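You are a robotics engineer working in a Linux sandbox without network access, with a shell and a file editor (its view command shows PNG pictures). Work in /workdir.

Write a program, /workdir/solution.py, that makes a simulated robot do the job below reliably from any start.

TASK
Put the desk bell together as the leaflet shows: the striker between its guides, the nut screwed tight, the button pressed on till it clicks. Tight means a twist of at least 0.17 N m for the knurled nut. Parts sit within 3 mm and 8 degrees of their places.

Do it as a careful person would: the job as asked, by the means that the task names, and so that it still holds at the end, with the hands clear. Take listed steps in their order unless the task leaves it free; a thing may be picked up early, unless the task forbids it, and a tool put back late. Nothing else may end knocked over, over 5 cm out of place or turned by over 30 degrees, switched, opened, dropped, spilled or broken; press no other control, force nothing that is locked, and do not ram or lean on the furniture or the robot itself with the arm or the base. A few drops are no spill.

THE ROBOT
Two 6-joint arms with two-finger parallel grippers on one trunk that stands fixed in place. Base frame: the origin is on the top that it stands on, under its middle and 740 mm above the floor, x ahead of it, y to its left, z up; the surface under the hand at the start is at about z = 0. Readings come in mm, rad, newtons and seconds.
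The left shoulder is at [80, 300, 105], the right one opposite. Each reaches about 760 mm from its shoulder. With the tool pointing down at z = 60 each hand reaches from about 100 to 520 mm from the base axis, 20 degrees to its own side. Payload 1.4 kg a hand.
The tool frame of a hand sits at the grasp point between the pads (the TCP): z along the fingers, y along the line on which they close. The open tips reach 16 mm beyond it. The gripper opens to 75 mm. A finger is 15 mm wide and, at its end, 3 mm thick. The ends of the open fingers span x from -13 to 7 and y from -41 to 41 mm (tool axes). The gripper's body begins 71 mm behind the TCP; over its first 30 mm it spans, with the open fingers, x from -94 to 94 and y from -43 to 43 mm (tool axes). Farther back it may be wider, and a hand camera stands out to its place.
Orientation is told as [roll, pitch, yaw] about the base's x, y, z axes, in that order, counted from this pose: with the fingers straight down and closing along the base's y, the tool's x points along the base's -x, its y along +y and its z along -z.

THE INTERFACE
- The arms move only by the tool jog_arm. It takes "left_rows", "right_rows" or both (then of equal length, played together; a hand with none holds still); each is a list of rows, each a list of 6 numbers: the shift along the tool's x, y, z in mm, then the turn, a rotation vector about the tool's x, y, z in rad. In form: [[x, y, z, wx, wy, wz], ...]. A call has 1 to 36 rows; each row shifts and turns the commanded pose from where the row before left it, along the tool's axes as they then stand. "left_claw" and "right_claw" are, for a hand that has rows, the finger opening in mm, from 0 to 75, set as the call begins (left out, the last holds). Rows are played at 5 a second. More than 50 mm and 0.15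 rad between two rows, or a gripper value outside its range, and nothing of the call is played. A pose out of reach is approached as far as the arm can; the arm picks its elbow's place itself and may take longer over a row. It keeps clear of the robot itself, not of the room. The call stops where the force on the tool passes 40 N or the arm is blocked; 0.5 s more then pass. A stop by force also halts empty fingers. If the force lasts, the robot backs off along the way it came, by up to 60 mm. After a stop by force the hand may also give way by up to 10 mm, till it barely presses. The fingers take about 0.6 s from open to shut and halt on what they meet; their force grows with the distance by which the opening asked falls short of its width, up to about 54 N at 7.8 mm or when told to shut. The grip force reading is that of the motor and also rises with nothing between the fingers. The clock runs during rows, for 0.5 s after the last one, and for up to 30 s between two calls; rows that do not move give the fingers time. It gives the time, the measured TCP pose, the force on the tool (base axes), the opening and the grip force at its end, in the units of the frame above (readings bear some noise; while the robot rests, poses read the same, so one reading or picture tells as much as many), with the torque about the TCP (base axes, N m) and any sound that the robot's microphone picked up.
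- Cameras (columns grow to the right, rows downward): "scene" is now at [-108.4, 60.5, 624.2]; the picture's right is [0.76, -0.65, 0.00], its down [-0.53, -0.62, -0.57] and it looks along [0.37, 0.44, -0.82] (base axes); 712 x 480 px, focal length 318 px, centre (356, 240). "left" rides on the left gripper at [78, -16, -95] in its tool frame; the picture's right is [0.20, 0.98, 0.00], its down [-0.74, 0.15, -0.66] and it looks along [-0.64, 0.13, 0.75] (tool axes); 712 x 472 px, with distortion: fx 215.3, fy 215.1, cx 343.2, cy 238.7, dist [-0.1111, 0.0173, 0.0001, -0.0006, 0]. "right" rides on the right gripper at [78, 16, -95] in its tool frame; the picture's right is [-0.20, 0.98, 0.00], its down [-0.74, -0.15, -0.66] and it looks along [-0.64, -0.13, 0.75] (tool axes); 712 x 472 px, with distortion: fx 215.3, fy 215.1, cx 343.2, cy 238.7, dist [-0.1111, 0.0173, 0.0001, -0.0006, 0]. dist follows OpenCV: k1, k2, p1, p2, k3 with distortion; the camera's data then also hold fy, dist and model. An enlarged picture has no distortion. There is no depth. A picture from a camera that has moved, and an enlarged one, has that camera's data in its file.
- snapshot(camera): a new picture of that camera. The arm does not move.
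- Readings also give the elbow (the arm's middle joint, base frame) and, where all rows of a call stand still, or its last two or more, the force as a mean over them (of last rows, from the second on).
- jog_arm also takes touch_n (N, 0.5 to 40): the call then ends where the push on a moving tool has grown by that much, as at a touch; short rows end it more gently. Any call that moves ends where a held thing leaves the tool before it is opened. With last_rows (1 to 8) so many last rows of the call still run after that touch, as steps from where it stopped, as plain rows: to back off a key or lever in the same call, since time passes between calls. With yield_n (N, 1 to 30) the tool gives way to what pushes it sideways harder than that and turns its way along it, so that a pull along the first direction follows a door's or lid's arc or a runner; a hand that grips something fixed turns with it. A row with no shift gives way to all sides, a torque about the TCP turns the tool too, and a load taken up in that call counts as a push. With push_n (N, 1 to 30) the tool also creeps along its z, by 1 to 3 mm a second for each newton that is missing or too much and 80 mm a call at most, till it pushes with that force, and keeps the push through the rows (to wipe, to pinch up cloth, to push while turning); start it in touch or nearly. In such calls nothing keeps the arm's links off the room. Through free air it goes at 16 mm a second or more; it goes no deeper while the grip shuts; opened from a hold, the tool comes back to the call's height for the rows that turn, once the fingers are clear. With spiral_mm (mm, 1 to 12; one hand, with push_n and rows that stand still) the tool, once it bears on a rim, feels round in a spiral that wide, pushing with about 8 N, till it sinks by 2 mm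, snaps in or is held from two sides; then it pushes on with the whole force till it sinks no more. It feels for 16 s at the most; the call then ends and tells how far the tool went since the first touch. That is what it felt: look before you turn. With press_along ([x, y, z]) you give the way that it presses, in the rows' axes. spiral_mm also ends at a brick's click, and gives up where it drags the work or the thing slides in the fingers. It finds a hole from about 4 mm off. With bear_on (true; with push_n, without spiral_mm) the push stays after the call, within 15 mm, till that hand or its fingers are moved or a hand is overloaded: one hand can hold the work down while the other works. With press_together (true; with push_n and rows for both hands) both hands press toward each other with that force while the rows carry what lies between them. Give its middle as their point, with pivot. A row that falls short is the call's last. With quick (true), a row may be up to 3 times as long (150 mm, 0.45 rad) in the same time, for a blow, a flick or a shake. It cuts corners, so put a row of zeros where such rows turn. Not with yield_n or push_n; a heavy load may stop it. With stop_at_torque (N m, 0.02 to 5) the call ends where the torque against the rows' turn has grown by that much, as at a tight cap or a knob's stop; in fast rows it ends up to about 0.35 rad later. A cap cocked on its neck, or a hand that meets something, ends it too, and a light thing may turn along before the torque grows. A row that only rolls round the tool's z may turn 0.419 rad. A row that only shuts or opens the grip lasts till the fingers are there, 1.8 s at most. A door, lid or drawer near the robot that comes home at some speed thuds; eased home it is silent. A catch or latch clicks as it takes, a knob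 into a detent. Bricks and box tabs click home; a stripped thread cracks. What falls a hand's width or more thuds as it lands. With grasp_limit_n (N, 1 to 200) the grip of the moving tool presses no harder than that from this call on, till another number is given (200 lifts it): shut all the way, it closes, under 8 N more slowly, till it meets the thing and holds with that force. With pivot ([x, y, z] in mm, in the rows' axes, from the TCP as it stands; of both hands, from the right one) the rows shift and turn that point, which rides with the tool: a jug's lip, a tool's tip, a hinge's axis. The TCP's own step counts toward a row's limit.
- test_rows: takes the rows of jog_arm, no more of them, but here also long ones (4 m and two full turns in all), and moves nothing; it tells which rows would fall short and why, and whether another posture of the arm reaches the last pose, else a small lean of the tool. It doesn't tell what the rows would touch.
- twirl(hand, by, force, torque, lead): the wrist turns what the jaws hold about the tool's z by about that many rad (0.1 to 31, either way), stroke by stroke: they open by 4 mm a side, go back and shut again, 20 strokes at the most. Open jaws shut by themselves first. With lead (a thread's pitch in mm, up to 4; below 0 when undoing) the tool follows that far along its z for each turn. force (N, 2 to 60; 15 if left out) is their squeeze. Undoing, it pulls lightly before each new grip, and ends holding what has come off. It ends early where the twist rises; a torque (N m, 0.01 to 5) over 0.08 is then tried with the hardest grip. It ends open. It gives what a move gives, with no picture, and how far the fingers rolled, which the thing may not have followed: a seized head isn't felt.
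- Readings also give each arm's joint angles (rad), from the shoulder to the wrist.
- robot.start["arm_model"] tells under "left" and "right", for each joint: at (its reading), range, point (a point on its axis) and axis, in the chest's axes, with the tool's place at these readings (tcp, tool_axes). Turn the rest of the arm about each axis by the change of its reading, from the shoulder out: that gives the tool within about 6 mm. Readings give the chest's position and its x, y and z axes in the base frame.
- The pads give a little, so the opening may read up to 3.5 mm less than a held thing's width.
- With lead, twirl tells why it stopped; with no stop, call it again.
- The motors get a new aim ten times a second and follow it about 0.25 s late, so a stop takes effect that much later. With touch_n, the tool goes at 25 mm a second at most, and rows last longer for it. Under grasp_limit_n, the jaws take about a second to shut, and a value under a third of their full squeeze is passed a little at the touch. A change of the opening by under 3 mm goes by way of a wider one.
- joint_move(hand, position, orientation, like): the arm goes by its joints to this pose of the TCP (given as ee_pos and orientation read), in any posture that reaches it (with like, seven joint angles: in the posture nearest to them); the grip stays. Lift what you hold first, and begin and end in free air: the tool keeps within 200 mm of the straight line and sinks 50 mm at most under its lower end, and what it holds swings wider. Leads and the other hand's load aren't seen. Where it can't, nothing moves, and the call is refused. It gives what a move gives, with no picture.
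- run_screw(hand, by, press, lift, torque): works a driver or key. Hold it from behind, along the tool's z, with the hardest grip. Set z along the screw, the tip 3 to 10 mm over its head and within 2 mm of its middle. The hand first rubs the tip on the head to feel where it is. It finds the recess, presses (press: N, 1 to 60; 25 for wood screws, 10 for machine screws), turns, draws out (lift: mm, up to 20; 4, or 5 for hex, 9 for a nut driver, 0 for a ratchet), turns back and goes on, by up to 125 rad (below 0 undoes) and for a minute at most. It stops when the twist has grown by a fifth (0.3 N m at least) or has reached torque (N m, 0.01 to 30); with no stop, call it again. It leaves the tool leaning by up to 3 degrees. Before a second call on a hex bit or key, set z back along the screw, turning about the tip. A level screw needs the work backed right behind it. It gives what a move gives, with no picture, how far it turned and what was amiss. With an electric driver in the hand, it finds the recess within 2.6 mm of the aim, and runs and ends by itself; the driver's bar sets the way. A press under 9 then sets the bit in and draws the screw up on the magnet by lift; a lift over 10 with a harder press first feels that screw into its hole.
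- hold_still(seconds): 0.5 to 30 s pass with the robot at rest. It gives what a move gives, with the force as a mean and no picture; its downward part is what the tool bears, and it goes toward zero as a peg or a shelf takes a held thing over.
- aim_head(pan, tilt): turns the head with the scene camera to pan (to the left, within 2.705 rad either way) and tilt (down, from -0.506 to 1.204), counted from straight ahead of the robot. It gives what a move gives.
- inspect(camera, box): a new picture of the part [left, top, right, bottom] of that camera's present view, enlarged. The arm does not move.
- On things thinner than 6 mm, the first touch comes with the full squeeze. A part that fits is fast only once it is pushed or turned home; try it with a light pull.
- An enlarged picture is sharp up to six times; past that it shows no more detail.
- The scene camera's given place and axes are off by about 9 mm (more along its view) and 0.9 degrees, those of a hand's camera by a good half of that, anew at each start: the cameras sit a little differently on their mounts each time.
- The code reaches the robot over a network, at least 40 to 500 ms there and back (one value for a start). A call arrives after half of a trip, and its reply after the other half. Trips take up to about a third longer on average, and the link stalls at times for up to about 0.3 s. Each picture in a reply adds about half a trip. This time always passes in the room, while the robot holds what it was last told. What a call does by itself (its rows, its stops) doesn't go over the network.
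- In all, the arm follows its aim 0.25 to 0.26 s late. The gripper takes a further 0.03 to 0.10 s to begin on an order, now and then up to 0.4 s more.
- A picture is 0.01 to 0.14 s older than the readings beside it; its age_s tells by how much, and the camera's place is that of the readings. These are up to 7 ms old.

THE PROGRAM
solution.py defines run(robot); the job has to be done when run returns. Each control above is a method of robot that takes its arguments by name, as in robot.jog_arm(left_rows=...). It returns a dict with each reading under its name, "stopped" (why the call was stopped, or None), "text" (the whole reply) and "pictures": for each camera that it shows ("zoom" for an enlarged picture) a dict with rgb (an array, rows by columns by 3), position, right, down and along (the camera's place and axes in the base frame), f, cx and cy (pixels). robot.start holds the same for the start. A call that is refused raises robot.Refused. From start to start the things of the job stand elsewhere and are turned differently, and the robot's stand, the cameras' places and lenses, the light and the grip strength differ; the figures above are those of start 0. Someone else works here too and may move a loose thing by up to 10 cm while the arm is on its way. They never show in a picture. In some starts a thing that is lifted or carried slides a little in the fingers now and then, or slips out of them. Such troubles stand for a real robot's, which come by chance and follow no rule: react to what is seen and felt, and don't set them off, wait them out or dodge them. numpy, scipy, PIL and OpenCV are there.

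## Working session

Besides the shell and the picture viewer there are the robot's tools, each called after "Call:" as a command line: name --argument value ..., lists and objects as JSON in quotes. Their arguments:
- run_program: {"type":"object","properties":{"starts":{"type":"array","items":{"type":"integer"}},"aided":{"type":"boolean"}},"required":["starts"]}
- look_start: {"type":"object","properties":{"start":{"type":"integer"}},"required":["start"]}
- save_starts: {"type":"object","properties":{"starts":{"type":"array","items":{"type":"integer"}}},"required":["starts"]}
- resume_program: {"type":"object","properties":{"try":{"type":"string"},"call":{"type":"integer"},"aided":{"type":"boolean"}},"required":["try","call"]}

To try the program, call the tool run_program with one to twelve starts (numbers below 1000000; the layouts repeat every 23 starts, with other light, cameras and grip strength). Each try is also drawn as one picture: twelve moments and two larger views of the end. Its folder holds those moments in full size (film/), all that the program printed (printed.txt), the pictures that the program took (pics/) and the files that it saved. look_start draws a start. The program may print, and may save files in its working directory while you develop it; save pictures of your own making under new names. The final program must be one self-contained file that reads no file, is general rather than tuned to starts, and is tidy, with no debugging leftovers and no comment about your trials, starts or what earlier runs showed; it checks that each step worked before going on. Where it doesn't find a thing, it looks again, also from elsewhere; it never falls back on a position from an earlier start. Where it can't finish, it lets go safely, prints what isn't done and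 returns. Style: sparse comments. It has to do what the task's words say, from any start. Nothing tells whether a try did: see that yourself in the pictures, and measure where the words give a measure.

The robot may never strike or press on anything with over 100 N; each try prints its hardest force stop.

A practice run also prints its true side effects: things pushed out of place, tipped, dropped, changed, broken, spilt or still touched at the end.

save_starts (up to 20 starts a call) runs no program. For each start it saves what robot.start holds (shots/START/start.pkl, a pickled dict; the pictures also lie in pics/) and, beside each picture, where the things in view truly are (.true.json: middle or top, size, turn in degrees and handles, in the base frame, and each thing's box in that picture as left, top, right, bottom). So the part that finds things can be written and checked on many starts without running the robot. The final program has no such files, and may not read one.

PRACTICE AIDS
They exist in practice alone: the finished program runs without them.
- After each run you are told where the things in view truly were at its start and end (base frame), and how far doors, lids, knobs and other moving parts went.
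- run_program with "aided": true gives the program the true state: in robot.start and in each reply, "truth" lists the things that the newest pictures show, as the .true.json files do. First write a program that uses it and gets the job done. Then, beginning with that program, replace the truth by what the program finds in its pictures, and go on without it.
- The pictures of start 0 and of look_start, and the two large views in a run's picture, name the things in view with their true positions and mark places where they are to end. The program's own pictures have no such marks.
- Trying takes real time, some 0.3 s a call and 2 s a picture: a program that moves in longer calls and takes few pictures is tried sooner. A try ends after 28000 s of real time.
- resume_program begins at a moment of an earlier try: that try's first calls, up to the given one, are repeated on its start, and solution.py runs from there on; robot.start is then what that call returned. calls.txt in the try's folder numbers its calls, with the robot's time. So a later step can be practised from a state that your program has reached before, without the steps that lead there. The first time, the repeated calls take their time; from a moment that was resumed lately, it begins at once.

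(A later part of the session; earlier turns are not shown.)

```bash
cd /workdir && cat src/e_plan.py src/f_eye.py src/g_scout.py
```

```text
PAD = np.array([(6.4, 15.8), (-5.5, 15.6), (-29.4, -15), (6.7, -15)])
HULL = np.array([(x, y, z) for x in (-94, -60, -25, 10) for y in (-45, 0, 45) for z in (-71, -101, -140)]
                + [(x, y, z) for x in (45, 72, 98) for y in (-38, 6) for z in (-74, -120)], float)
TILTS = (0, 0.12, 0.25, 0.38, 0.5, 0.62, 0.72, -0.15, -0.3, -0.42, -0.55, -0.7)


def in_hand(tilt, tips):
    """The pose, in the tool's frame, of an upright thing with the lowest fingertip that high on it.
    Its x points to the camera's side, to which the hand leans by tilt."""
    up, out = np.array([-np.sin(tilt), 0, -np.cos(tilt)]), np.array([np.cos(tilt), 0, -np.sin(tilt)])
    h, o = PAD @ up[::2], PAD @ out[::2]
    h, low = h - h.min() - 3, h.min()
    cuts = [o[i] + (o[i - 1] - o[i]) * h[i] / (h[i] - h[i - 1]) for i in range(4) if h[i] * h[i - 1] < 0]
    return pose(np.c_[out, np.cross(up, out), up], out * np.mean(cuts) + up * (low - tips))


class Grip:
    """A way to hold a part: its pose in the tool's frame, its width there, and whether it can go on the bell so."""

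    def __init__(self, part, tilt, turn=0.0, hammer=False, roll=0.0):
        self.part, self.tilt, self.width = part, tilt, 2 * (5.5 if hammer else part.radius)
        self.opening = min(75, self.width + 16)
        tips = max(7.2 if hammer else part.tips, abs(roll) * self.opening / 2 - part.rest)
        self.point = HAMMER * hammer + UP * (tips + 3)
        self.pose = in_hand(tilt, tips) @ turned(upright(yaw=turn) @ upright(-HAMMER * hammer), [roll, 0, 0], UP * (tips + 3))
        self.level = Grip(part, tilt, turn, hammer) if roll else self
        self.thin = part is STRIKER and not hammer
        self.cost = 3 * abs(tilt) + 0.5 * abs(np.sin(turn)) + 0.3 * hammer + 15 * abs(roll)
        self.fits = -18 * np.cos(turn) - 36 * max(tilt, 0) > 13.2 if hammer else True


def grips(part):
    """All ways to hold a part, the best first."""
    ways = list(itertools.product(TILTS, (0, -0.2, 0.2) if part in (STRIKER, SPACER, NUT, BUTTON) else (0,)))
    if part is STRIKER:
        found = [Grip(part, t, a) for t in TILTS for a in (0, -0.2, 0.2, -0.4, 0.4) if t < 0.4 or abs(a) < 0.3]
        found += [Grip(part, t, PI + a, True, roll) for t, roll in ways for a in np.arange(-10, 10) * 0.31]
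    else:
        found = [Grip(part, t, roll=roll) for t, roll in ways]
    return sorted(found, key=lambda grip: grip.cost)


def to_segment(P, a, b):
    s = np.clip((P - a) @ (b - a) / ((b - a) @ (b - a)), 0, 1)
    return np.linalg.norm(P - a - np.outer(s, b - a), axis=1)


def drawn_in(links):
    return np.r_[links[0], -0.3, 1.75, 1.4, PI / 2, links[5]]


class Room:
    """What stands where, and the ways for the hand between it."""

    def __init__(self, arm):
        self.arm, self.chain = arm, arm.chain
        self.places, self.leaflet, self.margin = {}, None, 7

    def to_leaflet(self, P):
        if self.leaflet is None:
            return np.full(len(P), 1e3)
        x, y, z = apply(inv(self.leaflet), P).T
        return np.max([abs(x) - 210, z * 0.5 - y * 0.866 - 84, y - 97, z - 265], 0)

    def gap(self, links, opening, skip=(), load=()):
        """The least room, in mm, round the hand and what it carries."""
        T, _, joints = self.chain.frames(links)
        tips = [(x, s * (opening / 2 + y), z) for s in (-1, 1) for x, y, z in
                ((6, 2, 16), (-6, 2, 16), (7, 6, -5), (-22, 6, -5), (7, 14, -30), (-20, 14, -30), (-42, 8, -30), (7, 18, -52), (-58, 10, -52))]
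        hull = apply(T, HULL)
        P = np.r_[hull, apply(T, [*tips, *load])]
        base = np.r_[self.chain.base, 0]
        gaps = [hull[:, 2] - 8, self.to_leaflet(P) - 15, self.to_leaflet(joints[2:]) - 60,
                to_segment(np.r_[P, joints[3:]], np.zeros(3), np.array([-165.0, 0, 600])) - 55,
                to_segment(P, base, base + 100 * UP) - 34, to_segment(P, joints[1], joints[2]) - 22,
                (abs(P - base) - [36, 100, 6]).max(1)]
        for part, W in self.places.items():
            if part not in skip:
                d = np.linalg.norm(P[:, :2] - W[:2, 3], axis=1)
                for radius, top in {FOOT: ((42, 13), (29, 45), (12, 78)), STRIKER: ((24, 15),)}.get(part, ((part.radius, part.height),)):
                    gaps.append(np.maximum(d - radius, P[:, 2] - W[2, 3] - top) - 5)
        return min(g.min() for g in gaps)

    def stances(self, W, grip, rise, turning, side=0.0):
        """Tool poses for a grip on a thing at W from which it can rise that far, as (cost, pose), the best first."""
        found, back = [], inv(grip.pose)
        for a in np.arange(-16, 16) * PI / 16 if turning else [0]:
            T = W @ upright(yaw=a) @ back
            links = self.chain.rough(T)
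            slack = self.arm.slack(links)
            if slack > 0:
                slack = min(slack, self.arm.slack(self.chain.rough(shifted(T, rise * UP))))
            if slack > 0:
                found.append((0.4 * abs(abs(links[5]) - side) + 8 * max(0.12 - slack, 0) + 1.5 * max(0.75 - links[2], 0), T))
        return sorted(found, key=lambda c: c[0])

    def stance(self, W, grip, rise, turning, side=0.0, skip=()):
        best = None
        for cost, T in self.stances(W, grip, rise, turning, side):
            if best and cost > best[0]:
                break
            gap = min(self.gap(self.chain.rough(shifted(T, z * UP)), grip.opening, skip) for z in (0, rise))
            cost += 0.05 * max(20 - gap, 0)
            if gap > 0 and (not best or cost < best[0]) and self.allows([shifted(T, z * UP) for z in (rise, rise / 2, -2)]):
                best = cost, T
        return best

    def allows(self, poses):
        """Whether the robot would take these tool poses, even a little nearer to its base."""
        r, az = self.chain.polar(poses[0][:3, 3])
        out = np.array([np.cos(az), np.sin(az), 0])
        path = [self.chain.rough(shifted(T, -self.margin * out)) for T in poses]
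        if any(q is None for q in path):
            return False
        lead_in = [drawn_in(q) for q in np.linspace(self.arm.links, path[0], 5)]
        return self.arm.allows(lead_in + path, len(lead_in))

    def raised(self, T, rise):
        """True joint angles for the pose lifted, leaning outward as far as the arm needs."""
        az, tip = self.chain.polar(T[:3, 3])[1], apply(T, TIP)
        for lean in np.arange(0, 1.0, 0.08):
            links = self.chain.rough(shifted(turned(T, np.array([np.sin(az), -np.cos(az), 0]) * lean, tip), rise * UP))
            if self.arm.slack(links) > -0.02:
                return links

    def way(self, B, opening, load):
        """Stations from here to the tool pose B: up, across and down."""
        A, a, b = self.arm.tool, self.arm.links, self.chain.solve(B)
        low = [apply(T, [TIP, *load])[:, 2].min() for T in (A, B)]
        ends = min(self.gap(q, opening, load=load) for q in (a, b))
        best = None
        for height, inward in itertools.product((80, 110, 150, 200), (0, 1)):
            high = [self.raised(T, height - z) if z < height - 3 else q for T, z, q in zip((A, B), low, (a, b))]
            if any(q is None for q in high):
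                continue
            if inward:
                high = [high[0], drawn_in(high[0]), drawn_in(high[1]), high[1]]
            across = np.concatenate([np.linspace(p, q, 2 + int(abs(q - p).max() / 0.07)) for p, q in zip(high, high[1:])])
            dip = min(apply(self.chain.fk(q), [TIP, *load])[:, 2].min() for q in across)
            gap = min(min(self.gap(q, opening, load=load) for q in across), dip - 66)
            if (not best or gap > best[0]) and self.arm.allows(across[np.linspace(0, len(across) - 1, 24).astype(int)]):
                best = gap, [a] + high + [b]
                if gap >= np.clip(ends, 0, 6):
                    break
        if not best or best[0] < min(ends, 0) - 8:
            raise Again('no clear way for the arm')
        return best[1]

    def travel(self, B, opening, load):
        if self.arm.adrift:
            self.arm.rest()
        stations, path = self.way(B, max(opening or 0, self.arm.width), load), []
        for a, b in zip(stations, stations[1:]):
            if abs(b - a).max() > 0.003:
                path += self.arm.swing(a, b)
        options = {} if opening is None else {'left_claw': float(opening)}
        if not self.arm.follow(path or [stations[-1]], **options):
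            raise Again('the arm was stopped on its way')


def corners(part, margin):
    x1 = 24 if part is STRIKER else part.radius
    ring = np.array([(np.cos(a), np.sin(a), 0) for a in np.arange(8) * PI / 4]) * (x1 + margin)
    return np.r_[ring, ring * (0.5 if part is FOOT else 1) + UP * (part.height + margin / 2)]


class Eye:
    """Close looks with the hand's camera: at a part where it stands, at the bell, at what the hand holds."""

    def __init__(self, robot):
        self.robot, self.arm = robot, Arm(robot)
        self.body, self.chain, self.room = self.arm.body, self.arm.chain, Room(self.arm)
        self.places, self.built = self.room.places, {}
        self.unsure, self.bias, self.seen_at = set(), np.zeros(3), [np.zeros(2), self.chain.base]
        self.grip, self.looks, self.clear = None, 0, 0.0
        self.yaws, self.votes = np.arange(360) * PI / 180, np.zeros(360)

    @property
    def held(self):
        return self.grip and self.grip.part

    @property
    def hold(self):
        return self.grip.pose

    def load(self):
        """Points round what the hand holds, in the tool's frame."""
        return apply(self.hold, np.r_[corners(self.held, 0), [np.zeros(3)]]) if self.held else np.zeros((0, 3))

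    def travel(self, T, opening=None):
        self.room.travel(T, None if self.held else opening, self.load())

    def in_the_way(self):
        tool = inv(self.body.mount)
        return [(fingers(self.arm.width), tool)] + ([(self.held.solids, tool @ self.hold)] if self.held else [])

    def stack(self, without=None):
        """The bell so far; its loose parts lie off its axis and give no edges."""
        solids = list(FOOT.solids)
        for part, height in self.built.items():
            if part is not without:
                solids += [tube(NUT.radius, 9.6, 5.13, height)] if part is NUT else [Screen(s, height) for s in part.solids]
        return solids

    def on_bell(self, height, yaw=0.0):
        return self.places[FOOT] @ upright(UP * height, yaw)

    def gauge_fingers(self):
        T = inv(self.body.mount)
        view = self.arm.picture(apply(T, [(x, y, z) for x, z in ((0, 28), (15, -40), (-35, -15)) for y in (-60, 60)]))
        solids = fingers(self.arm.width, -0.15)
        T, share = view.find(solids, at_depths(T, TIP, np.arange(0.9, 1.1, 0.015)), 12, lean=0.006, spin=0.006, reaches=(10, 6, 4, 3, 2, 2))
        self.note('fingers', view, [(solids, T)], share, (inv(T) @ inv(self.body.seat))[:3, 3])
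        if share > 0.45:
            self.body.seat = inv(T)
        return share > 0.45

    def frame(self, part, doubt):
        points = corners(part, doubt + 4)
        if part is FOOT and PLUNGER in self.built:
            points = np.r_[points, corners(BUTTON, doubt + 4) + UP * BUTTON.seat]
        points = apply(inv(self.arm.camera) @ self.places[part], points)
        if self.held:
            points = np.r_[points, apply(inv(self.body.mount) @ self.hold, corners(self.held, 4))]
        return self.arm.picture(points)

    def sight(self, part, doubt=3.0, view=None, first=False):
        """Looks for a part within doubt mm of where it should be, and corrects its place and the arm's model."""
        view, arm, body = view or self.frame(part, doubt), self.arm, self.body
        W, hiding = self.places[part], self.in_the_way()
        T = inv(arm.camera) @ W
        spread = 0.01 + 0.6 * doubt / np.linalg.norm(T[:3, 3]) + 0.08 * first
        scales = 1 + 0.022 * np.arange(-round(spread / 0.022), round(spread / 0.022) + 1)
        turns = (0,) if part is not STRIKER or doubt < 5 else (-0.2, -0.1, 0, 0.1, 0.2)
        guesses = [G for a in turns for G in at_depths(T @ upright(yaw=a), part.middle, scales)]
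        solids = self.stack() if part is FOOT else part.showing
        lean = 0.1 if first else 0.02 if part in (FOOT, PLUNGER) else 0.004
        T, share = view.find(solids, guesses, doubt, hiding, lean=lean, spin=0.1 if part is STRIKER else 1e-3,
                             reaches=(12, 8, 5, 3, 2, 2) if first else (6, 4, 3, 2, 2))
        point = POST_TOP * UP if part is FOOT else part.middle * UP
        seen = apply(T, point)
        ok = share > 0.4
        if ok:
            facts = arm.q, arm.aim, seen, point[2], 0.003 if part is FOOT else 0.008, T[:3, 2] if part is FOOT else None
            ok = body.thing is part and body.learn(*facts)
            if not ok:
                body.expect(part, np.r_[apply(arm.camera, seen)[:2], W[2, 3] if part is not FOOT else 0], 50, 0.2)
                ok = body.learn(*facts)
        if ok:
            self.places[part] = upright(body.x[27:], yaw_of(arm.camera @ T) if part is STRIKER else yaw_of(W))
            if part in self.unsure:
                self.correct(part, (self.places[part] - W)[:3, 3] * [1, 1, 0])
            if part is FOOT and not self.built:
                self.vote(view, T, np.linalg.norm((self.places[part] - W)[:2, 3]) > 8)
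        else:
            body.thing = None
        self.note(part.name, view, [(solids + ([GUIDES] if part is FOOT else []), T @ upright(yaw=yaw_of(self.places[part]) - yaw_of(arm.camera @ T)), hiding)], share, ok,
                  self.places[part][:3, 3], np.degrees(yaw_of(self.places[part])), 'moved', (self.places[part] - W)[:3, 3], 'sur', getattr(body, 'surprise', 0),
                  'scale', np.linalg.norm(apply(inv(arm.camera), self.places[part][:3, 3] + point)) / np.linalg.norm(seen))
        return ok

    def correct(self, part, shift):
        """What was seen only from afar is off in the same way as this part was."""
        self.unsure.remove(part)
        self.bias += shift
        for other in self.unsure & set(self.places):
            self.places[other] = shifted(self.places[other], shift)
        if self.room.leaflet is not None:
            self.room.leaflet = shifted(self.room.leaflet, shift)

    def vote(self, view, T, anew):
        """Adds this picture's evidence for the guides' direction."""
        T = T @ upright(yaw=-yaw_of(self.arm.camera @ T))
        votes = view.score(GUIDES.P, GUIDES.D, np.array([T @ upright(yaw=a) for a in self.yaws]), 1)
        self.votes = self.votes * (not anew) + votes - np.median(votes)
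        k = self.votes.argmax()
        a, b, c = self.votes[[k - 1, k, (k + 1) % 360]]
        self.places[FOOT] = upright(self.places[FOOT][:3, 3], self.yaws[k] + 0.5 * (a - c) / (a - 2 * b + c) * PI / 180)
        far = abs(wrap(self.yaws - self.yaws[k])) > 0.15
        self.note('vote', None, None, np.argmax(votes), np.max(votes) - np.median(votes), 'sum', k, b, self.votes[far].max())

    def vantage(self, p, height, yaw, lean=0.0, opening=75):
        """A tool pose with the fingertips that high from which the camera sees the point well, or None."""
        az = self.chain.polar(p)[1]
        R = (upright(yaw=az + PI + yaw) @ inv(in_hand(lean, 0)))[:3, :3]
        T = pose(R, np.r_[p[:2], height] - R @ TIP - 0.3 * (height - 50) * unit(R[:, 0] * [1, 1, 0]))
        for out in (0, 25):
            links = self.room.raised(shifted(T, out * np.array([np.cos(az), np.sin(az), 0])), 0)
            if links is not None and self.room.gap(links, opening) > 15 and self.room.allows([self.chain.fk(links)]):
                return self.chain.fk(links)

    def between_pads(self, hold):
        """The nearest pose that the shut pads leave to a part."""
        point, axis = apply(hold, self.grip.point), hold[:3, 2]
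        return shifted(turned(hold, np.cross(axis, unit(axis * [1, 0, 1])), point), [0, -point[1], 0])

    def look_in_hand(self, view=None, wide=False):
        """Corrects the held part's pose in the hand; a wide look allows for its having slid and swung."""
        part, tool, point = self.held, inv(self.body.mount), self.grip.point
        own, doubt = view is None, 14 if wide else 2.5
        view = view or self.arm.picture(apply(tool @ self.hold, corners(part, doubt + 4)))
        hiding, holds = self.in_the_way()[:1], [self.hold, self.between_pads(self.hold)]
        if FOOT in self.places:
            hiding.append((self.stack(), inv(self.arm.camera) @ self.places[FOOT]))
        guesses = [G for H in holds for G in at_depths(tool @ H, point, (0.98, 1, 1.02))]
        if wide:
            guesses += [tool @ shifted(turned(holds[1], [0, a, 0], apply(holds[1], point)), [x, 0, z])
                        for a in np.arange(-4, 5) * 0.13 for x in (-5, 0, 5) for z in (-10, -5, 0, 5, 10)]
        T, share = view.find(part.solids, guesses, 2.5 + wide, hiding, 3 + 5 * wide, lean=0.02 + 0.06 * wide,
                             spin=0.05 if part is STRIKER else 1e-3)
        D = inv(tool @ self.hold) @ T
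        was, now = apply(tool @ self.hold, point), apply(T, point)
        scale = np.linalg.norm(was) / np.linalg.norm(now)
        self.note('held ' + part.name + ' wide' * wide, view, [(part.solids, T, hiding)], share, 'd', apply(D, point) - point, np.degrees(rotvec(D[:3, :3])), 'y', apply(self.body.mount @ T, point)[1], 'scale', scale)
        slid = np.linalg.norm(now * scale - was) > 0.8 or np.linalg.norm(rotvec(D[:3, :3])) > 0.035
        if not wide and (share < max(0.45, 0.78 * self.clear) or slid and not own):
            return self.look_in_hand(wide=own)
        if share < 0.35:
            return False
        self.looks, self.clear = 1 if slid else min(self.looks + 1, 3), max(self.clear, share)
        self.grip.pose = self.body.mount @ at_depths(T, point, [scale ** (self.looks / (self.looks + 1)) if not wide else 1])[0]
        return True

    def look_on_bell(self, part, view, heights):
        """How high a part sits on the post and how it is turned against the guides; None where it isn't seen there."""
        F = inv(self.arm.camera) @ self.places[FOOT]
        hiding = self.in_the_way() + [(self.stack(part), F)]
        T, share = view.find(part.solids, [F @ upright(UP * z) for z in heights], 1.5, hiding, lean=0.02, spin=0.05 if part is STRIKER else 1e-3)
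        eye, mark = inv(F)[:3, 3], part.middle * UP if part is not STRIKER else 4 * UP
        ray = apply(inv(F) @ T, mark) - eye
        nearest = eye - ray * (eye[:2] @ ray[:2]) / (ray[:2] @ ray[:2])
        self.note('on bell ' + part.name, view, [(part.solids, T, hiding)], share, nearest - mark, (inv(F) @ T)[:3, 3], np.degrees(rotvec((inv(F) @ T)[:3, :3])))
        if share > 0.35 and np.linalg.norm(nearest[:2]) < 2:
            return nearest[2] - mark[2], yaw_of(inv(F) @ T)


def grounded(C, T, point, height):
    """The upright pose of a thing seen at T from the camera at C, put where its point is that high."""
    eye, W = C[:3, 3], upright(yaw=yaw_of(C @ T))
    ray = apply(C @ T, point) - eye
    return shifted(W, eye + ray * (height - eye[2]) / ray[2] - apply(W, point))


class Scout(Eye):
    """Finds things on the table: with the head's camera first, then with the hand's."""

    def station(self, azimuth, radius, yaw=0.0):
        """A tool pose high over the table, leaning outward."""
        out = np.array([np.cos(azimuth), np.sin(azimuth), 0])
        return pose(rot(0.3 * np.cross(out, UP)) @ rot(UP * (azimuth + yaw)) @ DOWN, np.r_[self.chain.base, 200] + radius * out)

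    def head_picture(self):
        self.arm.take(self.robot.aim_head(pan=0.55, tilt=0.95))
        return self.robot.snapshot(camera='scene')['pictures']['scene']

    def find_leaflet(self, picture):
        view, C = View(picture), camera_pose(picture)
        spots = np.array([(x, y, 0.0) for x in range(0, 900, 18) for y in range(-550, 900, 18) if 280 < np.hypot(x, y) < 950])
        poses, found = np.tile(np.eye(4), (len(spots), 1, 1)), []
        poses[:, :3, 3] = spots
        for turn in np.arange(-3.1, 0, 0.05):
            poses[:, :3, :3] = Rot.from_rotvec(np.outer(np.arctan2(spots[:, 1], spots[:, 0]) + turn, UP)).as_matrix()
            seen = inv(C) @ poses
            scores = view.score(LEAFLET[0].P, LEAFLET[0].D, seen, 3)
            found += [(scores[i], seen[i]) for i in np.argsort(-scores)[:2]]
        T, share = view.find(LEAFLET, [T for _, T in sorted(found, key=lambda c: -c[0])[:16]], 0, lean=0.015, spin=0.05)
        self.note('leaflet', view, [(LEAFLET, T)], share, grounded(C, T, LEAFLET_EDGE, 0)[:2, 3])
        if share > 0.45:
            self.room.leaflet = shifted(grounded(C, T, LEAFLET_EDGE, 0), self.bias)

    def hidden(self, eye, p):
        return self.room.to_leaflet(np.linspace(eye, p, 60)).min() < 0

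    def tiles(self, camera, lens, C, step, zoom, far):
        """Enlarged pictures of the table within the arm's reach, each with the points of a grid that it is taken for."""
        grid = np.array([(x, y, 0.0) for x in range(-130, 650, step) for y in range(-420, 460, step) if np.hypot(x, y) < 660])
        grid[:, :2] += self.chain.base
        X, size = apply(inv(C), grid), np.array(lens['rgb'].shape[1::-1])
        u, distance = through(lens, X), np.linalg.norm(X, axis=1)
        box = np.array([(x, y, z) for x in (-1, 1) for y in (-1, 1) for z in (0, 1)]) * [step / 2 + 15, step / 2 + 15, 55]
        keep = (distance < far) & (X[:, 2] > 0.5 * distance) & ((u > 0) & (u < size)).all(1)
        keep &= [not all(self.hidden(C[:3, 3], p + corner) for corner in box[::2]) for p in grid]
        grid, tile = grid[keep], (u[keep] * zoom / size).astype(int) @ [1, 100]
        for points in (grid[tile == k] for k in np.unique(tile)):
            yield self.arm.picture(apply(inv(C), (points[:, None] + box).reshape(-1, 3)), camera, lens), points

    def spot(self, part, view, C, points, span):
        """Places near these points where the picture shows the part's outline and colour, as (share, part, pose)."""
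        solids = self.stack() if part is FOOT else [SOCKET] + part.showing if part is PLUNGER else part.solids
        back, level = inv(C), part.rest + part.middle[2]
        guesses = [back @ upright(p + UP * part.rest) for p in points]
        for T in view.seek(solids[:1] if part is STRIKER else solids, guesses, span, best=5, k=2, least=0.08):
            T = back @ grounded(C, T, part.middle, level)
            if part is STRIKER:
                yaws = np.arange(48) * PI / 24
                hammer = outline(solids[1:], inv(T)[:3, 3])
                scores = view.score(*hammer, np.array([T @ upright(rot(a * UP) @ HAMMER - HAMMER) for a in yaws]), 2)
                T = T @ upright(yaw=yaws[scores.argmax()])
            T, share = view.refine(solids, T, lean=0.02, spin=0.1 if part is STRIKER else 1e-3, reaches=(4, 3, 2, 2))
            W, u = grounded(C, T, part.middle, level), view.draw(solids, T)[1]
            whole = len(u) > 0.9 * len(outline(solids, inv(T)[:3, 3])[0])
            size = np.linalg.norm((W - C)[:3, 3]) / np.linalg.norm(T[:3, 3])
            if share > 0.5 and whole and abs(size - 0.98) < 0.08 and has_colour(part, *view.colours(u)) and not self.hidden(C[:3, 3], W[:3, 3]):
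                yield share, part, W

    def scan(self, camera, lens, C, step, zoom, far, bias):
        """Enters the missing parts that this camera sees."""
        found = []
        for view, points in self.tiles(camera, lens, C, step, zoom, far):
            found += [match for part in self.missing() for match in self.spot(part, view, C, points, 0.7 * step)]
        for share, part, W in sorted(found, key=lambda c: -c[0]):
            W = shifted(W, bias)
            if part not in self.places and all(np.linalg.norm((W - V)[:2, 3]) > other.radius + part.radius for other, V in self.places.items()):
                self.places[part] = W
                self.unsure.add(part)
                self.seen_at.append(W[:2, 3])
                self.note('found', None, None, camera, part.name, share, W[:3, 3], np.degrees(yaw_of(W)))

    def missing(self):
        return [part for part in [FOOT] + ORDER if part not in self.places and part not in self.built and part is not self.held]

    def search_with_head(self):
        if self.room.leaflet is None:
            self.find_leaflet(self.head_picture())
        for azimuth, radius in ((-self.arm.links[0], 230), (1.75, 230), (1.75, 340)):
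            self.travel(self.station(azimuth, radius))
        picture = self.head_picture()
        self.find_leaflet(picture)
        self.scan('scene', picture, camera_pose(picture), 70, 7, 1200, self.bias)

    def search_with_hand(self, wanted):
        for azimuth, yaw in ((-0.2, 1.57), (0.6, 1.57), (-1.2, 1.57), (1.2, -1.57), (0.0, -1.57), (-0.7, 0.0), (0.4, 0.0)):
            if all(part in self.places for part in wanted):
                break
            T = self.station(azimuth, 200, yaw)
            if self.room.gap(self.chain.solve(T), 5, load=self.load()) > 10 and self.room.allows([T]):
                self.travel(T, 5)
                self.scan('left', self.arm.lens, self.arm.camera, 40, 4, 420, np.zeros(3))

    def locate(self, part):
        if part not in self.places:
            self.search_with_head()
            self.search_with_hand([part])
        if part not in self.places:
            raise Failed(f'the {part.name} is not to be found')
```

```bash
cd /workdir && cat src/h_job.py src/z_dev.py src/t6.py
```

```text
class Job(Scout):
    def calibrate(self):
        """Learns the arm's errors from the foot, seen from several sides."""
        seen, gauged = 0, False
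        for height, yaw, lean in ((125, 0, 0.2), (95, 0.9, 0), (90, 1.7, 0), (100, 1.3, 0.4), (90, 0, -0.15), (95, -1.0, 0.35), (88, -1.6, 0)):
            links = self.vantage(self.places[FOOT][:3, 3], height, yaw, lean)
            if links is not None:
                self.room.travel(self.chain.fk(links), 75)
                gauged = gauged or self.gauge_fingers()
                seen += self.sight(FOOT, 10 if seen else 35, first=not seen)
        self.note('body', None, None, self.body.x[:27] * 1000)

    def meeting(self, part):
        """The height on the bell at which a part first meets it."""
        return PLUNGER.seat + PLUNGER.height if part is BUTTON else POST_TOP

    def bell_stance(self, grip):
        part = grip.part
        rise = self.meeting(part) + 12 - part.entry - part.seat
        return self.room.stance(self.on_bell(part.seat), grip, rise, part is not STRIKER, 1.4, [FOOT, part])

    def table_stance(self, W, grip):
        return self.room.stance(W, grip, 28, grip.part is not STRIKER, skip=[grip.part])

    def choose(self, options, then):
        """The best grip and tool pose on a standing part among those that also have the stance that `then` gives."""
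        best = None
        for grip in sorted(options, key=lambda g: g.cost):
            if best and grip.cost > best[0]:
                break
            put = then(grip)
            take = put and self.table_stance(self.places[grip.part], grip)
            if take and (not best or grip.cost + take[0] + put[0] < best[0]):
                best = grip.cost + take[0] + put[0], grip, take[1]
        return best and best[1:]

    def free_spots(self, part):
        """Places on the table that are clear of everything, those best for the arm first."""
        others = np.array([W[:2, 3] for other, W in self.places.items() if other is not part])
        sizes = np.array([other.radius for other in self.places if other is not part])
        spots = [np.r_[self.chain.base + r * np.array([np.cos(a), np.sin(a)]), 0] for r in range(170, 400, 30) for a in np.arange(-1.0, 1.0, 0.1)]
        room = [min((np.linalg.norm(others - p[:2], axis=1) - sizes).min(), self.room.to_leaflet(p[None])[0] - 60, self.room.to_board(p)) for p in spots]
        costs = [abs(self.chain.polar(p)[0] - 270) + 3 * max(90 - gap, 0) for p, gap in zip(spots, room)]
        return [spots[i] for i in np.argsort(costs) if room[i] > 45]

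    def halts(self, part):
        """Poses on the table from which a part could be taken to the bell."""
        wanted = list(itertools.islice((g for g in sorted(grips(part), key=lambda g: g.cost) if self.for_bell(g)), 4))
        for spot in self.free_spots(part)[:6]:
            options = []
            for yaw in np.arange(18) * PI / 9 if part is STRIKER else [0]:
                S = upright(spot, yaw)
                options += [(g.cost + stance[0], yaw) for g in wanted for stance in [self.table_stance(S, g)] if stance]
            for yaw in dict.fromkeys(yaw for _, yaw in sorted(options)):
                yield upright(spot, yaw)

    def ferry(self, part):
        """Moves a part that no grip can take straight to the bell."""
        options = [g for g in grips(part) if g.tilt <= 0.5 and self.table_stance(self.places[part], g)]
        for S in self.halts(part):
            plan = self.choose(options, lambda g: self.table_stance(S, g))
            if plan:
                self.pick(part, *plan)
                return self.set_down(S)
        raise Failed(f'the {part.name} is out of reach')

    def set_down(self, S):
        part, stance = self.held, self.table_stance(S, self.grip)
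        S = stance[1] @ self.grip.pose
        self.room.travel(shifted(S, 25 * UP) @ inv(self.hold), load=self.load())
        self.check_hold()
        self.move(shifted(S, 4 * UP) @ inv(self.hold), 30)
        low = min(apply(self.arm.tool, np.r_[self.load(), [TIP]])[:, 2])
        self.arm.sink(self.hold[:3, 3], low + 1.5)
        W = self.arm.tool @ self.hold
        self.let_go()
        self.places[part] = upright(W[:3, 3] * [1, 1, 0], yaw_of(W))
        self.move(shifted(self.arm.tool, UP * (part.height + 12)))

    def for_bell(self, grip):
        return grip.fits and self.bell_stance(grip)

    def move(self, T, speed=50, free=True):
        if not self.arm.line(T, speed, free=free):
            raise Again('the arm was stopped')

    def confirm(self, part, doubt, view=None):
        """Sights a part, or else searches for it; the step is begun anew where it has been moved."""
        was = self.places[part]
        if not (self.sight(part, doubt, view) or self.sight(part, doubt + 15)):
            self.places.pop(part)
            raise Again(f'the {part.name} is not where it was')
        if np.linalg.norm((self.places[part] - was)[:2, 3]) > doubt + 8:
            raise Again(f'the {part.name} has moved')

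    def pick(self, part, grip, T):
        arm = self.arm
        self.note('grip', None, None, part.name, grip.tilt, grip.width, self.chain.rough(T))
        self.places[part], relative = T @ grip.pose, inv(grip.pose)
        self.room.travel(self.chain.fk(self.room.raised(T, 55)), min(75, grip.width + 18))
        self.confirm(part, 20)
        for rise in (part.height - part.tips + 10, 2.5):
            self.move(shifted(self.places[part] @ relative, UP * rise))
            self.confirm(part, 3)
        grasp = grip.pose[:3, 3]
        for _ in range(3):
            miss = self.places[part][:3, 3] - apply(arm.tool, grasp)
            self.note('miss', None, None, miss)
            if np.linalg.norm(miss[:2]) > 1.0:
                arm.centre(grasp, self.places[part][:3, 3], 0.9, 3)
                miss = self.places[part][:3, 3] - apply(arm.tool, grasp)
            if -1.0 < miss[2] < 2.0:
                break
            arm.sink(grasp, -miss[2] + 1.0 * grip.on_table)
        self.confirm(part, 3)
        self.note('before', None, None, (inv(grip.pose) @ inv(arm.tool) @ self.places[part])[:3, 3])
        arm.grip(0, 6, grasp_limit_n=part.squeeze)
        self.note('shut', None, None, arm.width, arm.reply['left_gripper_force'])
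        if abs(arm.width + 1 - grip.width) > 3:
            arm.grip(min(75, grip.width + 18))
            raise Again(f'the fingers missed the {part.name}')
        self.hold = inv(arm.tool) @ self.places.pop(part)
        self.hold[1, 3] -= apply(self.hold, HAMMER * (grip.width < 2 * part.radius))[1]
        self.held, self.grip, self.looks, self.body.thing = part, grip, 0, None
        self.look_in_hand()
        self.move(shifted(arm.tool, 26 * UP), 40)
        self.check_hold()

    def check_hold(self, view=None):
        if self.arm.width < self.grip.width - 4 or not (self.look_in_hand(view) or self.look_in_hand(doubt=8)):
            raise Again(f'the {self.held.name} is not held as it was')

    def load(self):
        return apply(self.hold, np.r_[corners(self.held, 0), [np.zeros(3)]])

    def let_go(self):
        self.arm.grip(self.grip.width + 10, 2)
        self.held = None

    def look_at_work(self, doubt=2):
        """Gives the held part's pose in the bell's frame."""
        view = self.frame(FOOT, doubt)
        self.check_hold(view)
        self.confirm(FOOT, doubt, view)
        return inv(self.places[FOOT]) @ self.arm.tool @ self.hold

    def over(self, height, turn):
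        return self.on_bell(height, turn) @ inv(self.hold)

    def thread(self, part, turn):
        """Lines the held part up with the post and lowers it until it has entered."""
        arm, meet = self.arm, self.meeting(part) - part.entry
        for _ in range(4):
            self.move(self.over(meet + 5, turn), 25)
            for _ in range(4):
                self.look_at_work()
                point, target = apply(self.hold, UP * part.entry), apply(self.places[FOOT], UP * self.meeting(part))
                miss = arm.aside(point, target)
                self.note('aside', None, None, miss, 'gap', (apply(arm.tool, point) - target)[2], 'lean', np.degrees((arm.tool @ self.hold)[:2, 2]))
                if np.linalg.norm(miss) < 0.55:
                    break
                arm.centre(point, target, 0.4, spin=15 * (part is STRIKER))
                self.note('centred', None, None, arm.aside(point, target))
            arm.sink(point, (apply(arm.tool, point) - target)[2] + (9 if part is PLUNGER else 6))
            self.body.touched(0.3)
            P = self.look_at_work()
            self.note('entered', None, None, apply(P, UP * part.entry) - UP * self.meeting(part), arm.reply['left_wrist_force'])
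            if apply(P, UP * part.entry)[2] < self.meeting(part) - (4.5 if part is PLUNGER else 2.2) or part is BUTTON:
                return
            if part is PLUNGER:
                eye = apply(inv(self.places[FOOT]), arm.camera[:3, 3])
                deeper = np.clip((eye[2] - POST_TOP + 0.3) / (eye[2] - P[2, 3]), 0.96, 1.04)
                self.hold = self.body.mount @ at_depths(inv(self.body.mount) @ self.hold, np.zeros(3), [deeper])[0]
        raise Again(f'the {part.name} did not go on')

    def put_on(self, part):
        arm = self.arm
        stance = self.bell_stance(self.grip)
        if not stance:
            raise Again('the bell is out of reach with this grip')
        turn = yaw_of(inv(self.places[FOOT]) @ stance[1] @ self.grip.pose)
        self.room.travel(self.over(max(self.meeting(part) - part.entry, POST_TOP) + 11, turn), load=self.load())
        self.look_at_work(8)
        arm.clicked = False
        self.thread(part, turn)
        if part is BUTTON:
            self.press()
        elif part is not NUT:
            if part is STRIKER:
                self.move(self.over(part.seat + 10, turn), 30, False)
                P = self.look_at_work()
                self.note('yaw', None, None, np.degrees(yaw_of(P)), apply(P, [[0, 0, 0], HAMMER]))
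            tips = apply(inv(self.hold), TIP)[2]
            self.move(self.over(max(part.seat - 0.5, POST_TOP + 2 - tips if part is PLUNGER else 0), turn), 30, False)
        self.body.touched(0.5)
        P = self.look_at_work()
        self.note('seated', None, None, P[:3, 3], part.seat, arm.reply['left_wrist_force'])
        if P[2, 3] > part.seat + 11 or np.linalg.norm(apply(P, UP * part.entry)[:2]) > 5:
            raise Again(f'the {part.name} did not go down')
        self.let_go()
        self.built[part] = part.seat + 5 * (part is NUT)
        self.move(shifted(arm.tool, UP * max(10, self.meeting(part) + 8 - apply(arm.tool, TIP)[2])))
        view = self.frame(FOOT, 3)
        self.confirm(FOOT, 3, view)
        self.look_on_bell(part, view, self.built[part] + np.array([-2, 0, 2, 4]))

    def press(self):
        arm = self.arm
        point, start = apply(self.places[FOOT], UP * BUTTON.seat), arm.links
        for force in (6, 11, 16, 20):
            if arm.clicked:
                break
            arm.bear([start] * 3, point, [force - 2.5, force])
            self.note('press', None, None, force, arm.reply['left_wrist_force'], (inv(self.places[FOOT]) @ arm.tool @ self.hold)[:3, 3], arm.clicked)
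        arm.relax()

    def sweep(self):
        """The grip on the nut and the turns about the post that give the hand its longest stroke."""
        ahead = self.chain.polar(self.places[FOOT][:3, 3])[1] + PI - yaw_of(self.places[FOOT])
        options = []
        for grip in grips(NUT):
            def free(turn):
                links = self.chain.rough(self.on_bell(NUT.seat + 1, turn) @ inv(grip.pose))
                return self.arm.slack(links) > 0.05 and links[2] > 0.55 and self.room.gap(links, 38, [FOOT]) > 0

            runs = [list(run) for ok, run in itertools.groupby(ahead + np.arange(30, -31, -1) * 0.1, free) if ok]
            options += [(len(run) - 6 * grip.cost, grip, run) for run in runs if len(run) > 4]
        for _, grip, run in sorted(options, key=lambda o: -o[0]):
            if self.room.allows([self.on_bell(NUT.seat, turn) @ inv(grip.pose) for turn in run[::2]]):
                return grip, run[0], run[-1]
        raise Failed('the nut is out of reach')

    def arc(self, T, angles):
        return [self.chain.solve(self.on_bell(0, a) @ inv(self.places[FOOT]) @ T) for a in angles]

    def screw(self):
        """Turns the nut stroke by stroke, bearing on it so that the foot stays put, until the twist is high."""
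        arm = self.arm
        grip, first, last = self.sweep()
        self.note('sweep', None, None, grip.tilt, first - last)
        grasp, level = grip.pose[:3, 3], NUT.seat + 1
        self.room.travel(self.on_bell(level + 22, first) @ inv(grip.pose), 38)
        self.confirm(FOOT, 8)
        self.move(self.on_bell(level + 1, first) @ inv(grip.pose), 30)
        for _ in range(int(50 / (first - last)) + 1):
            view = self.frame(FOOT, 4)
            self.confirm(FOOT, 4, view)
            seen = self.look_on_bell(NUT, view, self.built[NUT] + np.array([-2, 0, 2]))
            if seen:
                self.built[NUT] = seen[0]
            axis = apply(self.places[FOOT], UP * level)
            miss = axis - apply(arm.tool, grasp)
            if abs(miss[2]) > 1.5:
                arm.sink(grasp, -miss[2])
            arm.centre(grasp, axis, 0.7, 3)
            self.note('regrip', None, None, miss, axis - apply(arm.tool, grasp))
            if abs(arm.grip(0, 5, grasp_limit_n=200) + 1 - grip.width) > 3:
                arm.grip(38)
                raise Again('the fingers missed the nut')
            path = self.arc(arm.tool, np.arange(0, last - first - 0.01, -0.1))
            arm.bear(path[:1] * 3, axis, [10, 18])
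            tight, twists = False, []
            for i in range(0, len(path) - 1, 4):
                done = arm.bear(path[i:i + 5], axis, 18)
                twists.append(arm.reply['left_ft_torque'][2])
                tight = twists[-1] > 0.42
                if tight or not done:
                    break
            self.note('twists', None, None, twists, arm.reply['left_wrist_force'], arm.width)
            arm.relax()
            arm.grip(38, 2)
            self.body.touched(0.7)
            if tight:
                break
            self.built[NUT] = max(NUT.seat - 0.5, self.built[NUT] - 0.2 * (first - last))
            self.confirm(FOOT, 4)
            turn = yaw_of(inv(self.places[FOOT]) @ arm.tool @ grip.pose)
            back = first - last + wrap(last - turn)
            ease = 0.5 - 0.5 * np.cos(np.linspace(0, PI, int(back / 0.09) + 4))
            arm.follow(self.arc(self.on_bell(level, turn) @ inv(grip.pose), back * ease[1:]))
        self.built[NUT] = NUT.seat - 0.5
        self.move(shifted(arm.tool, UP * 20))
        view = self.frame(FOOT, 3)
        self.confirm(FOOT, 3, view)
        self.look_on_bell(NUT, view, self.built[NUT] + np.array([-2, 0, 2, 4]))
        if not tight:
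            raise Failed('the nut is not tight')

    def fit(self, part):
        if FOOT not in self.places:
            self.locate(FOOT)
        if not self.held:
            if part not in self.places:
                self.locate(part)
            plan = self.choose(grips(part), self.for_bell)
            if not plan:
                self.ferry(part)
                raise Again(f'the {part.name} has to be gripped anew')
            self.pick(part, *plan)
        self.put_on(part)

    def back_off(self):
        arm = self.arm
        if self.held and arm.width < self.grip.width - 4:
            self.note('lost', None, None, self.held.name, arm.width, arm.tool[:3, 3])
            self.held = None
        arm.rest()
        low = apply(arm.tool, np.r_[self.load(), [TIP]] if self.held else [TIP])[:, 2].min()
        if low < 85:
            arm.line(shifted(arm.tool, UP * min(85 - low, 45)))

    def persist(self, step, *args):
        for _ in range(6):
            try:
                return step(*args)
            except Again as why:
                reason = why
                self.note('AGAIN', None, None, why)
                self.back_off()
        raise Failed(reason)


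import pickle, time, base64, zlib
np.set_printoptions(precision=2, suppress=True, linewidth=200)
COUNT, LOG = [0], []
class Counting:
    def __init__(self, robot, calls=0):
        self._r, self.calls, self.zooms, self.start, self.Refused = robot, calls, 0, robot.start, robot.Refused
    def __getattr__(self, name):
        f = getattr(self._r, name)
        def g(*a, **k):
            r = f(*a, **k)
            self.calls += 1
            if name == 'inspect':
                r['pictures']['zoom']['n'] = self.zooms
                self.zooms += 1
            return r
        return g
_init = View.__init__
def _vinit(self, pic):
    _init(self, pic); self.n = pic.get('n')
View.__init__ = _vinit
def _note(self, tag, view, items, *facts):
    if view is not None:
        COUNT[0] += 1
        im = (255 * np.clip(view.rgb / 255. * 1.3, 0, 1) ** 0.7).astype(np.uint8)
        for it in items:
            P, u, n = view.draw(it[0], it[1], it[2] if len(it) > 2 else ())
            for x in u: im[int(round(x[1])), int(round(x[0]))] = (0, 255, 0)
        cv2.imwrite('o%03d_%s.jpg' % (COUNT[0], tag.replace(' ', '_')), im[..., ::-1], [cv2.IMWRITE_JPEG_QUALITY, 88])
        LOG.append(dict(id=COUNT[0], tag=tag, n=view.n, T=items[0][1] if items else None, camera=self.arm.camera, mount=self.body.mount, width=self.arm.width, hold=self.hold,
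                        held=self.held and self.held.name, places={p.name: W for p, W in self.places.items()}, built=[p.name for p in self.built], q=self.arm.q, aim=self.arm.aim))
        pickle.dump(LOG, open('fits.pkl', 'wb'))
        tag = '[%d] %s' % (COUNT[0], tag)
    print('%6.1f' % self.arm.reply['time'], tag, *[('%.3f' % f if isinstance(f, float) else str(f).replace('\n', '')) for f in facts])
Job.note = _note
NAMES = {'bell foot': FOOT, 'bell striker': STRIKER, 'bell spacer': SPACER, 'fibre washer': WASHER, 'bell gong': GONG, 'knurled nut': NUT, 'bell plunger': PLUNGER, 'bell button': BUTTON}
BY = {p.name: p for p in NAMES.values()}
def from_truth(job, truth):
    for t in truth:
        if t['name'] in NAMES:
            part = NAMES[t['name']]
            W = upright(np.r_[t['centre'][:2], part.rest], np.radians(t['yaw']))
            job.places[part] = W @ upright([-7.5, 0, 0]) if part is STRIKER else W
        if t['name'] == 'bell parts board':
            job.room.board = upright(np.r_[t['centre'][:2], 0], np.radians(t['yaw']))
        if t['name'] == 'bell leaflet':
            job.room.leaflet = upright(np.r_[t['centre'][:2], 0], np.radians(t['yaw']))
def _plain(v):
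    if isinstance(v, Part): return ('PART', v.name)
    if isinstance(v, Grip): return ('GRIP', _plain(v.__dict__))
    if isinstance(v, dict): return {_plain(k): _plain(x) for k, x in v.items() if not (isinstance(k, str) and k in ('robot', 'arm', 'body', 'chain', 'room', 'places', 'pictures', 'lens', 'truth', 'scout'))}
    if isinstance(v, list): return [_plain(x) for x in v]
    return v
def _back(v):
    if isinstance(v, tuple) and len(v) == 2 and isinstance(v[0], str):
        if v[0] == 'PART': return BY[v[1]]
        g = Grip.__new__(Grip); g.__dict__.update(_back(v[1])); return g
    if isinstance(v, dict): return {_back(k): _back(x) for k, x in v.items()}
    if isinstance(v, list): return [_back(x) for x in v]
    return v
def checkpoint(job, name):
    s = _plain(job.robot.start)
    s['pictures'] = {c: dict(p, rgb=np.zeros(p['rgb'].shape, np.uint8)) for c, p in job.robot.start['pictures'].items()}
    d = dict(start=s, calls=job.robot.calls, job=_plain(job.__dict__), arm=_plain(job.arm.__dict__), body=_plain(job.body.__dict__), room=_plain(job.room.__dict__), places=_plain(job.places))
    open('cp_%s.txt' % name, 'w').write(base64.b64encode(zlib.compress(pickle.dumps(d))).decode())
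    print('checkpoint', name, 'after call', job.robot.calls)
def restore(robot, text):
    d = pickle.loads(zlib.decompress(base64.b64decode(text)))
    r = Counting(robot, d['calls']); r.start = d['start']
    job = Job(r)
    for o, k in ((job, 'job'), (job.arm, 'arm'), (job.body, 'body'), (job.room, 'room')): o.__dict__.update(_back(d[k]))
    job.places.update(_back(d['places']))
    return job
def look_truth(job):
    T = {t['name']: t for t in job.robot.snapshot(camera='scene')['truth']}
    T.update({t['name']: t for t in job.robot.snapshot(camera='left')['truth']})
    return T
def _locate(self, part):
    T = look_truth(self)
    name = [n for n in NAMES if NAMES[n] is part][0]
    for az in (0.3, -0.6, -1.5, None):
        if name in T: break
        self.room.travel(self.chain.fk(self.station(az, 230, 1.57) if az else self.station(1.75, 300)), load=self.load() if self.held else None)
        T = look_truth(self)
    print('LOCATE', T.get(name))
    if name not in T or T[name]['tilt'] > 5 or abs(T[name]['foot_top_z'][0] - part.rest) > 1.5:
        raise Failed('lies badly')
    from_truth(self, [T[name]])
Job.locate = _locate
def run(robot):
    job = Job(Counting(robot))
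    shots, T = [], {t['name']: t for t in robot.start['truth']}
    job.park()
    shots += [('scene', p, camera_pose(p)) for p in job.head_views()]
    T.update(look_truth(job))
    from_truth(job, T.values())
    job.arm.follow(job.arm.swing(job.arm.links, job.station(1.75, 230)))
    job.calibrate()
    for az in (0.6, -0.4, -1.3):
        job.room.travel(job.chain.fk(job.station(az, 230, 1.57)), 0)
        r = job.robot.inspect(camera='left', box=[0, 0, 712, 472])
        shots.append(('hand', r['pictures']['zoom'], job.arm.camera, job.body.mount))
        T.update({t['name']: t for t in r['truth']})
    pickle.dump((shots, T), open('survey.pkl', 'wb'))
    foot = job.places[FOOT]
    from_truth(job, T.values())
    print('foot est', foot[:3, 3], np.degrees(yaw_of(foot)), 'true', T['bell foot'])
    job.places[FOOT] = foot
    try:
        for part in ORDER:
            checkpoint(job, 'before' + part.name)
            job.persist(job.fit, part)
            if part is NUT:
                checkpoint(job, 'loose')
                job.persist(job.screw)
        print('DONE')
    except Failed as why:
        print('FAILED', why)
    print([(n, t['centre'], t['yaw'], t['tilt']) for n, t in look_truth(job).items()])
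```

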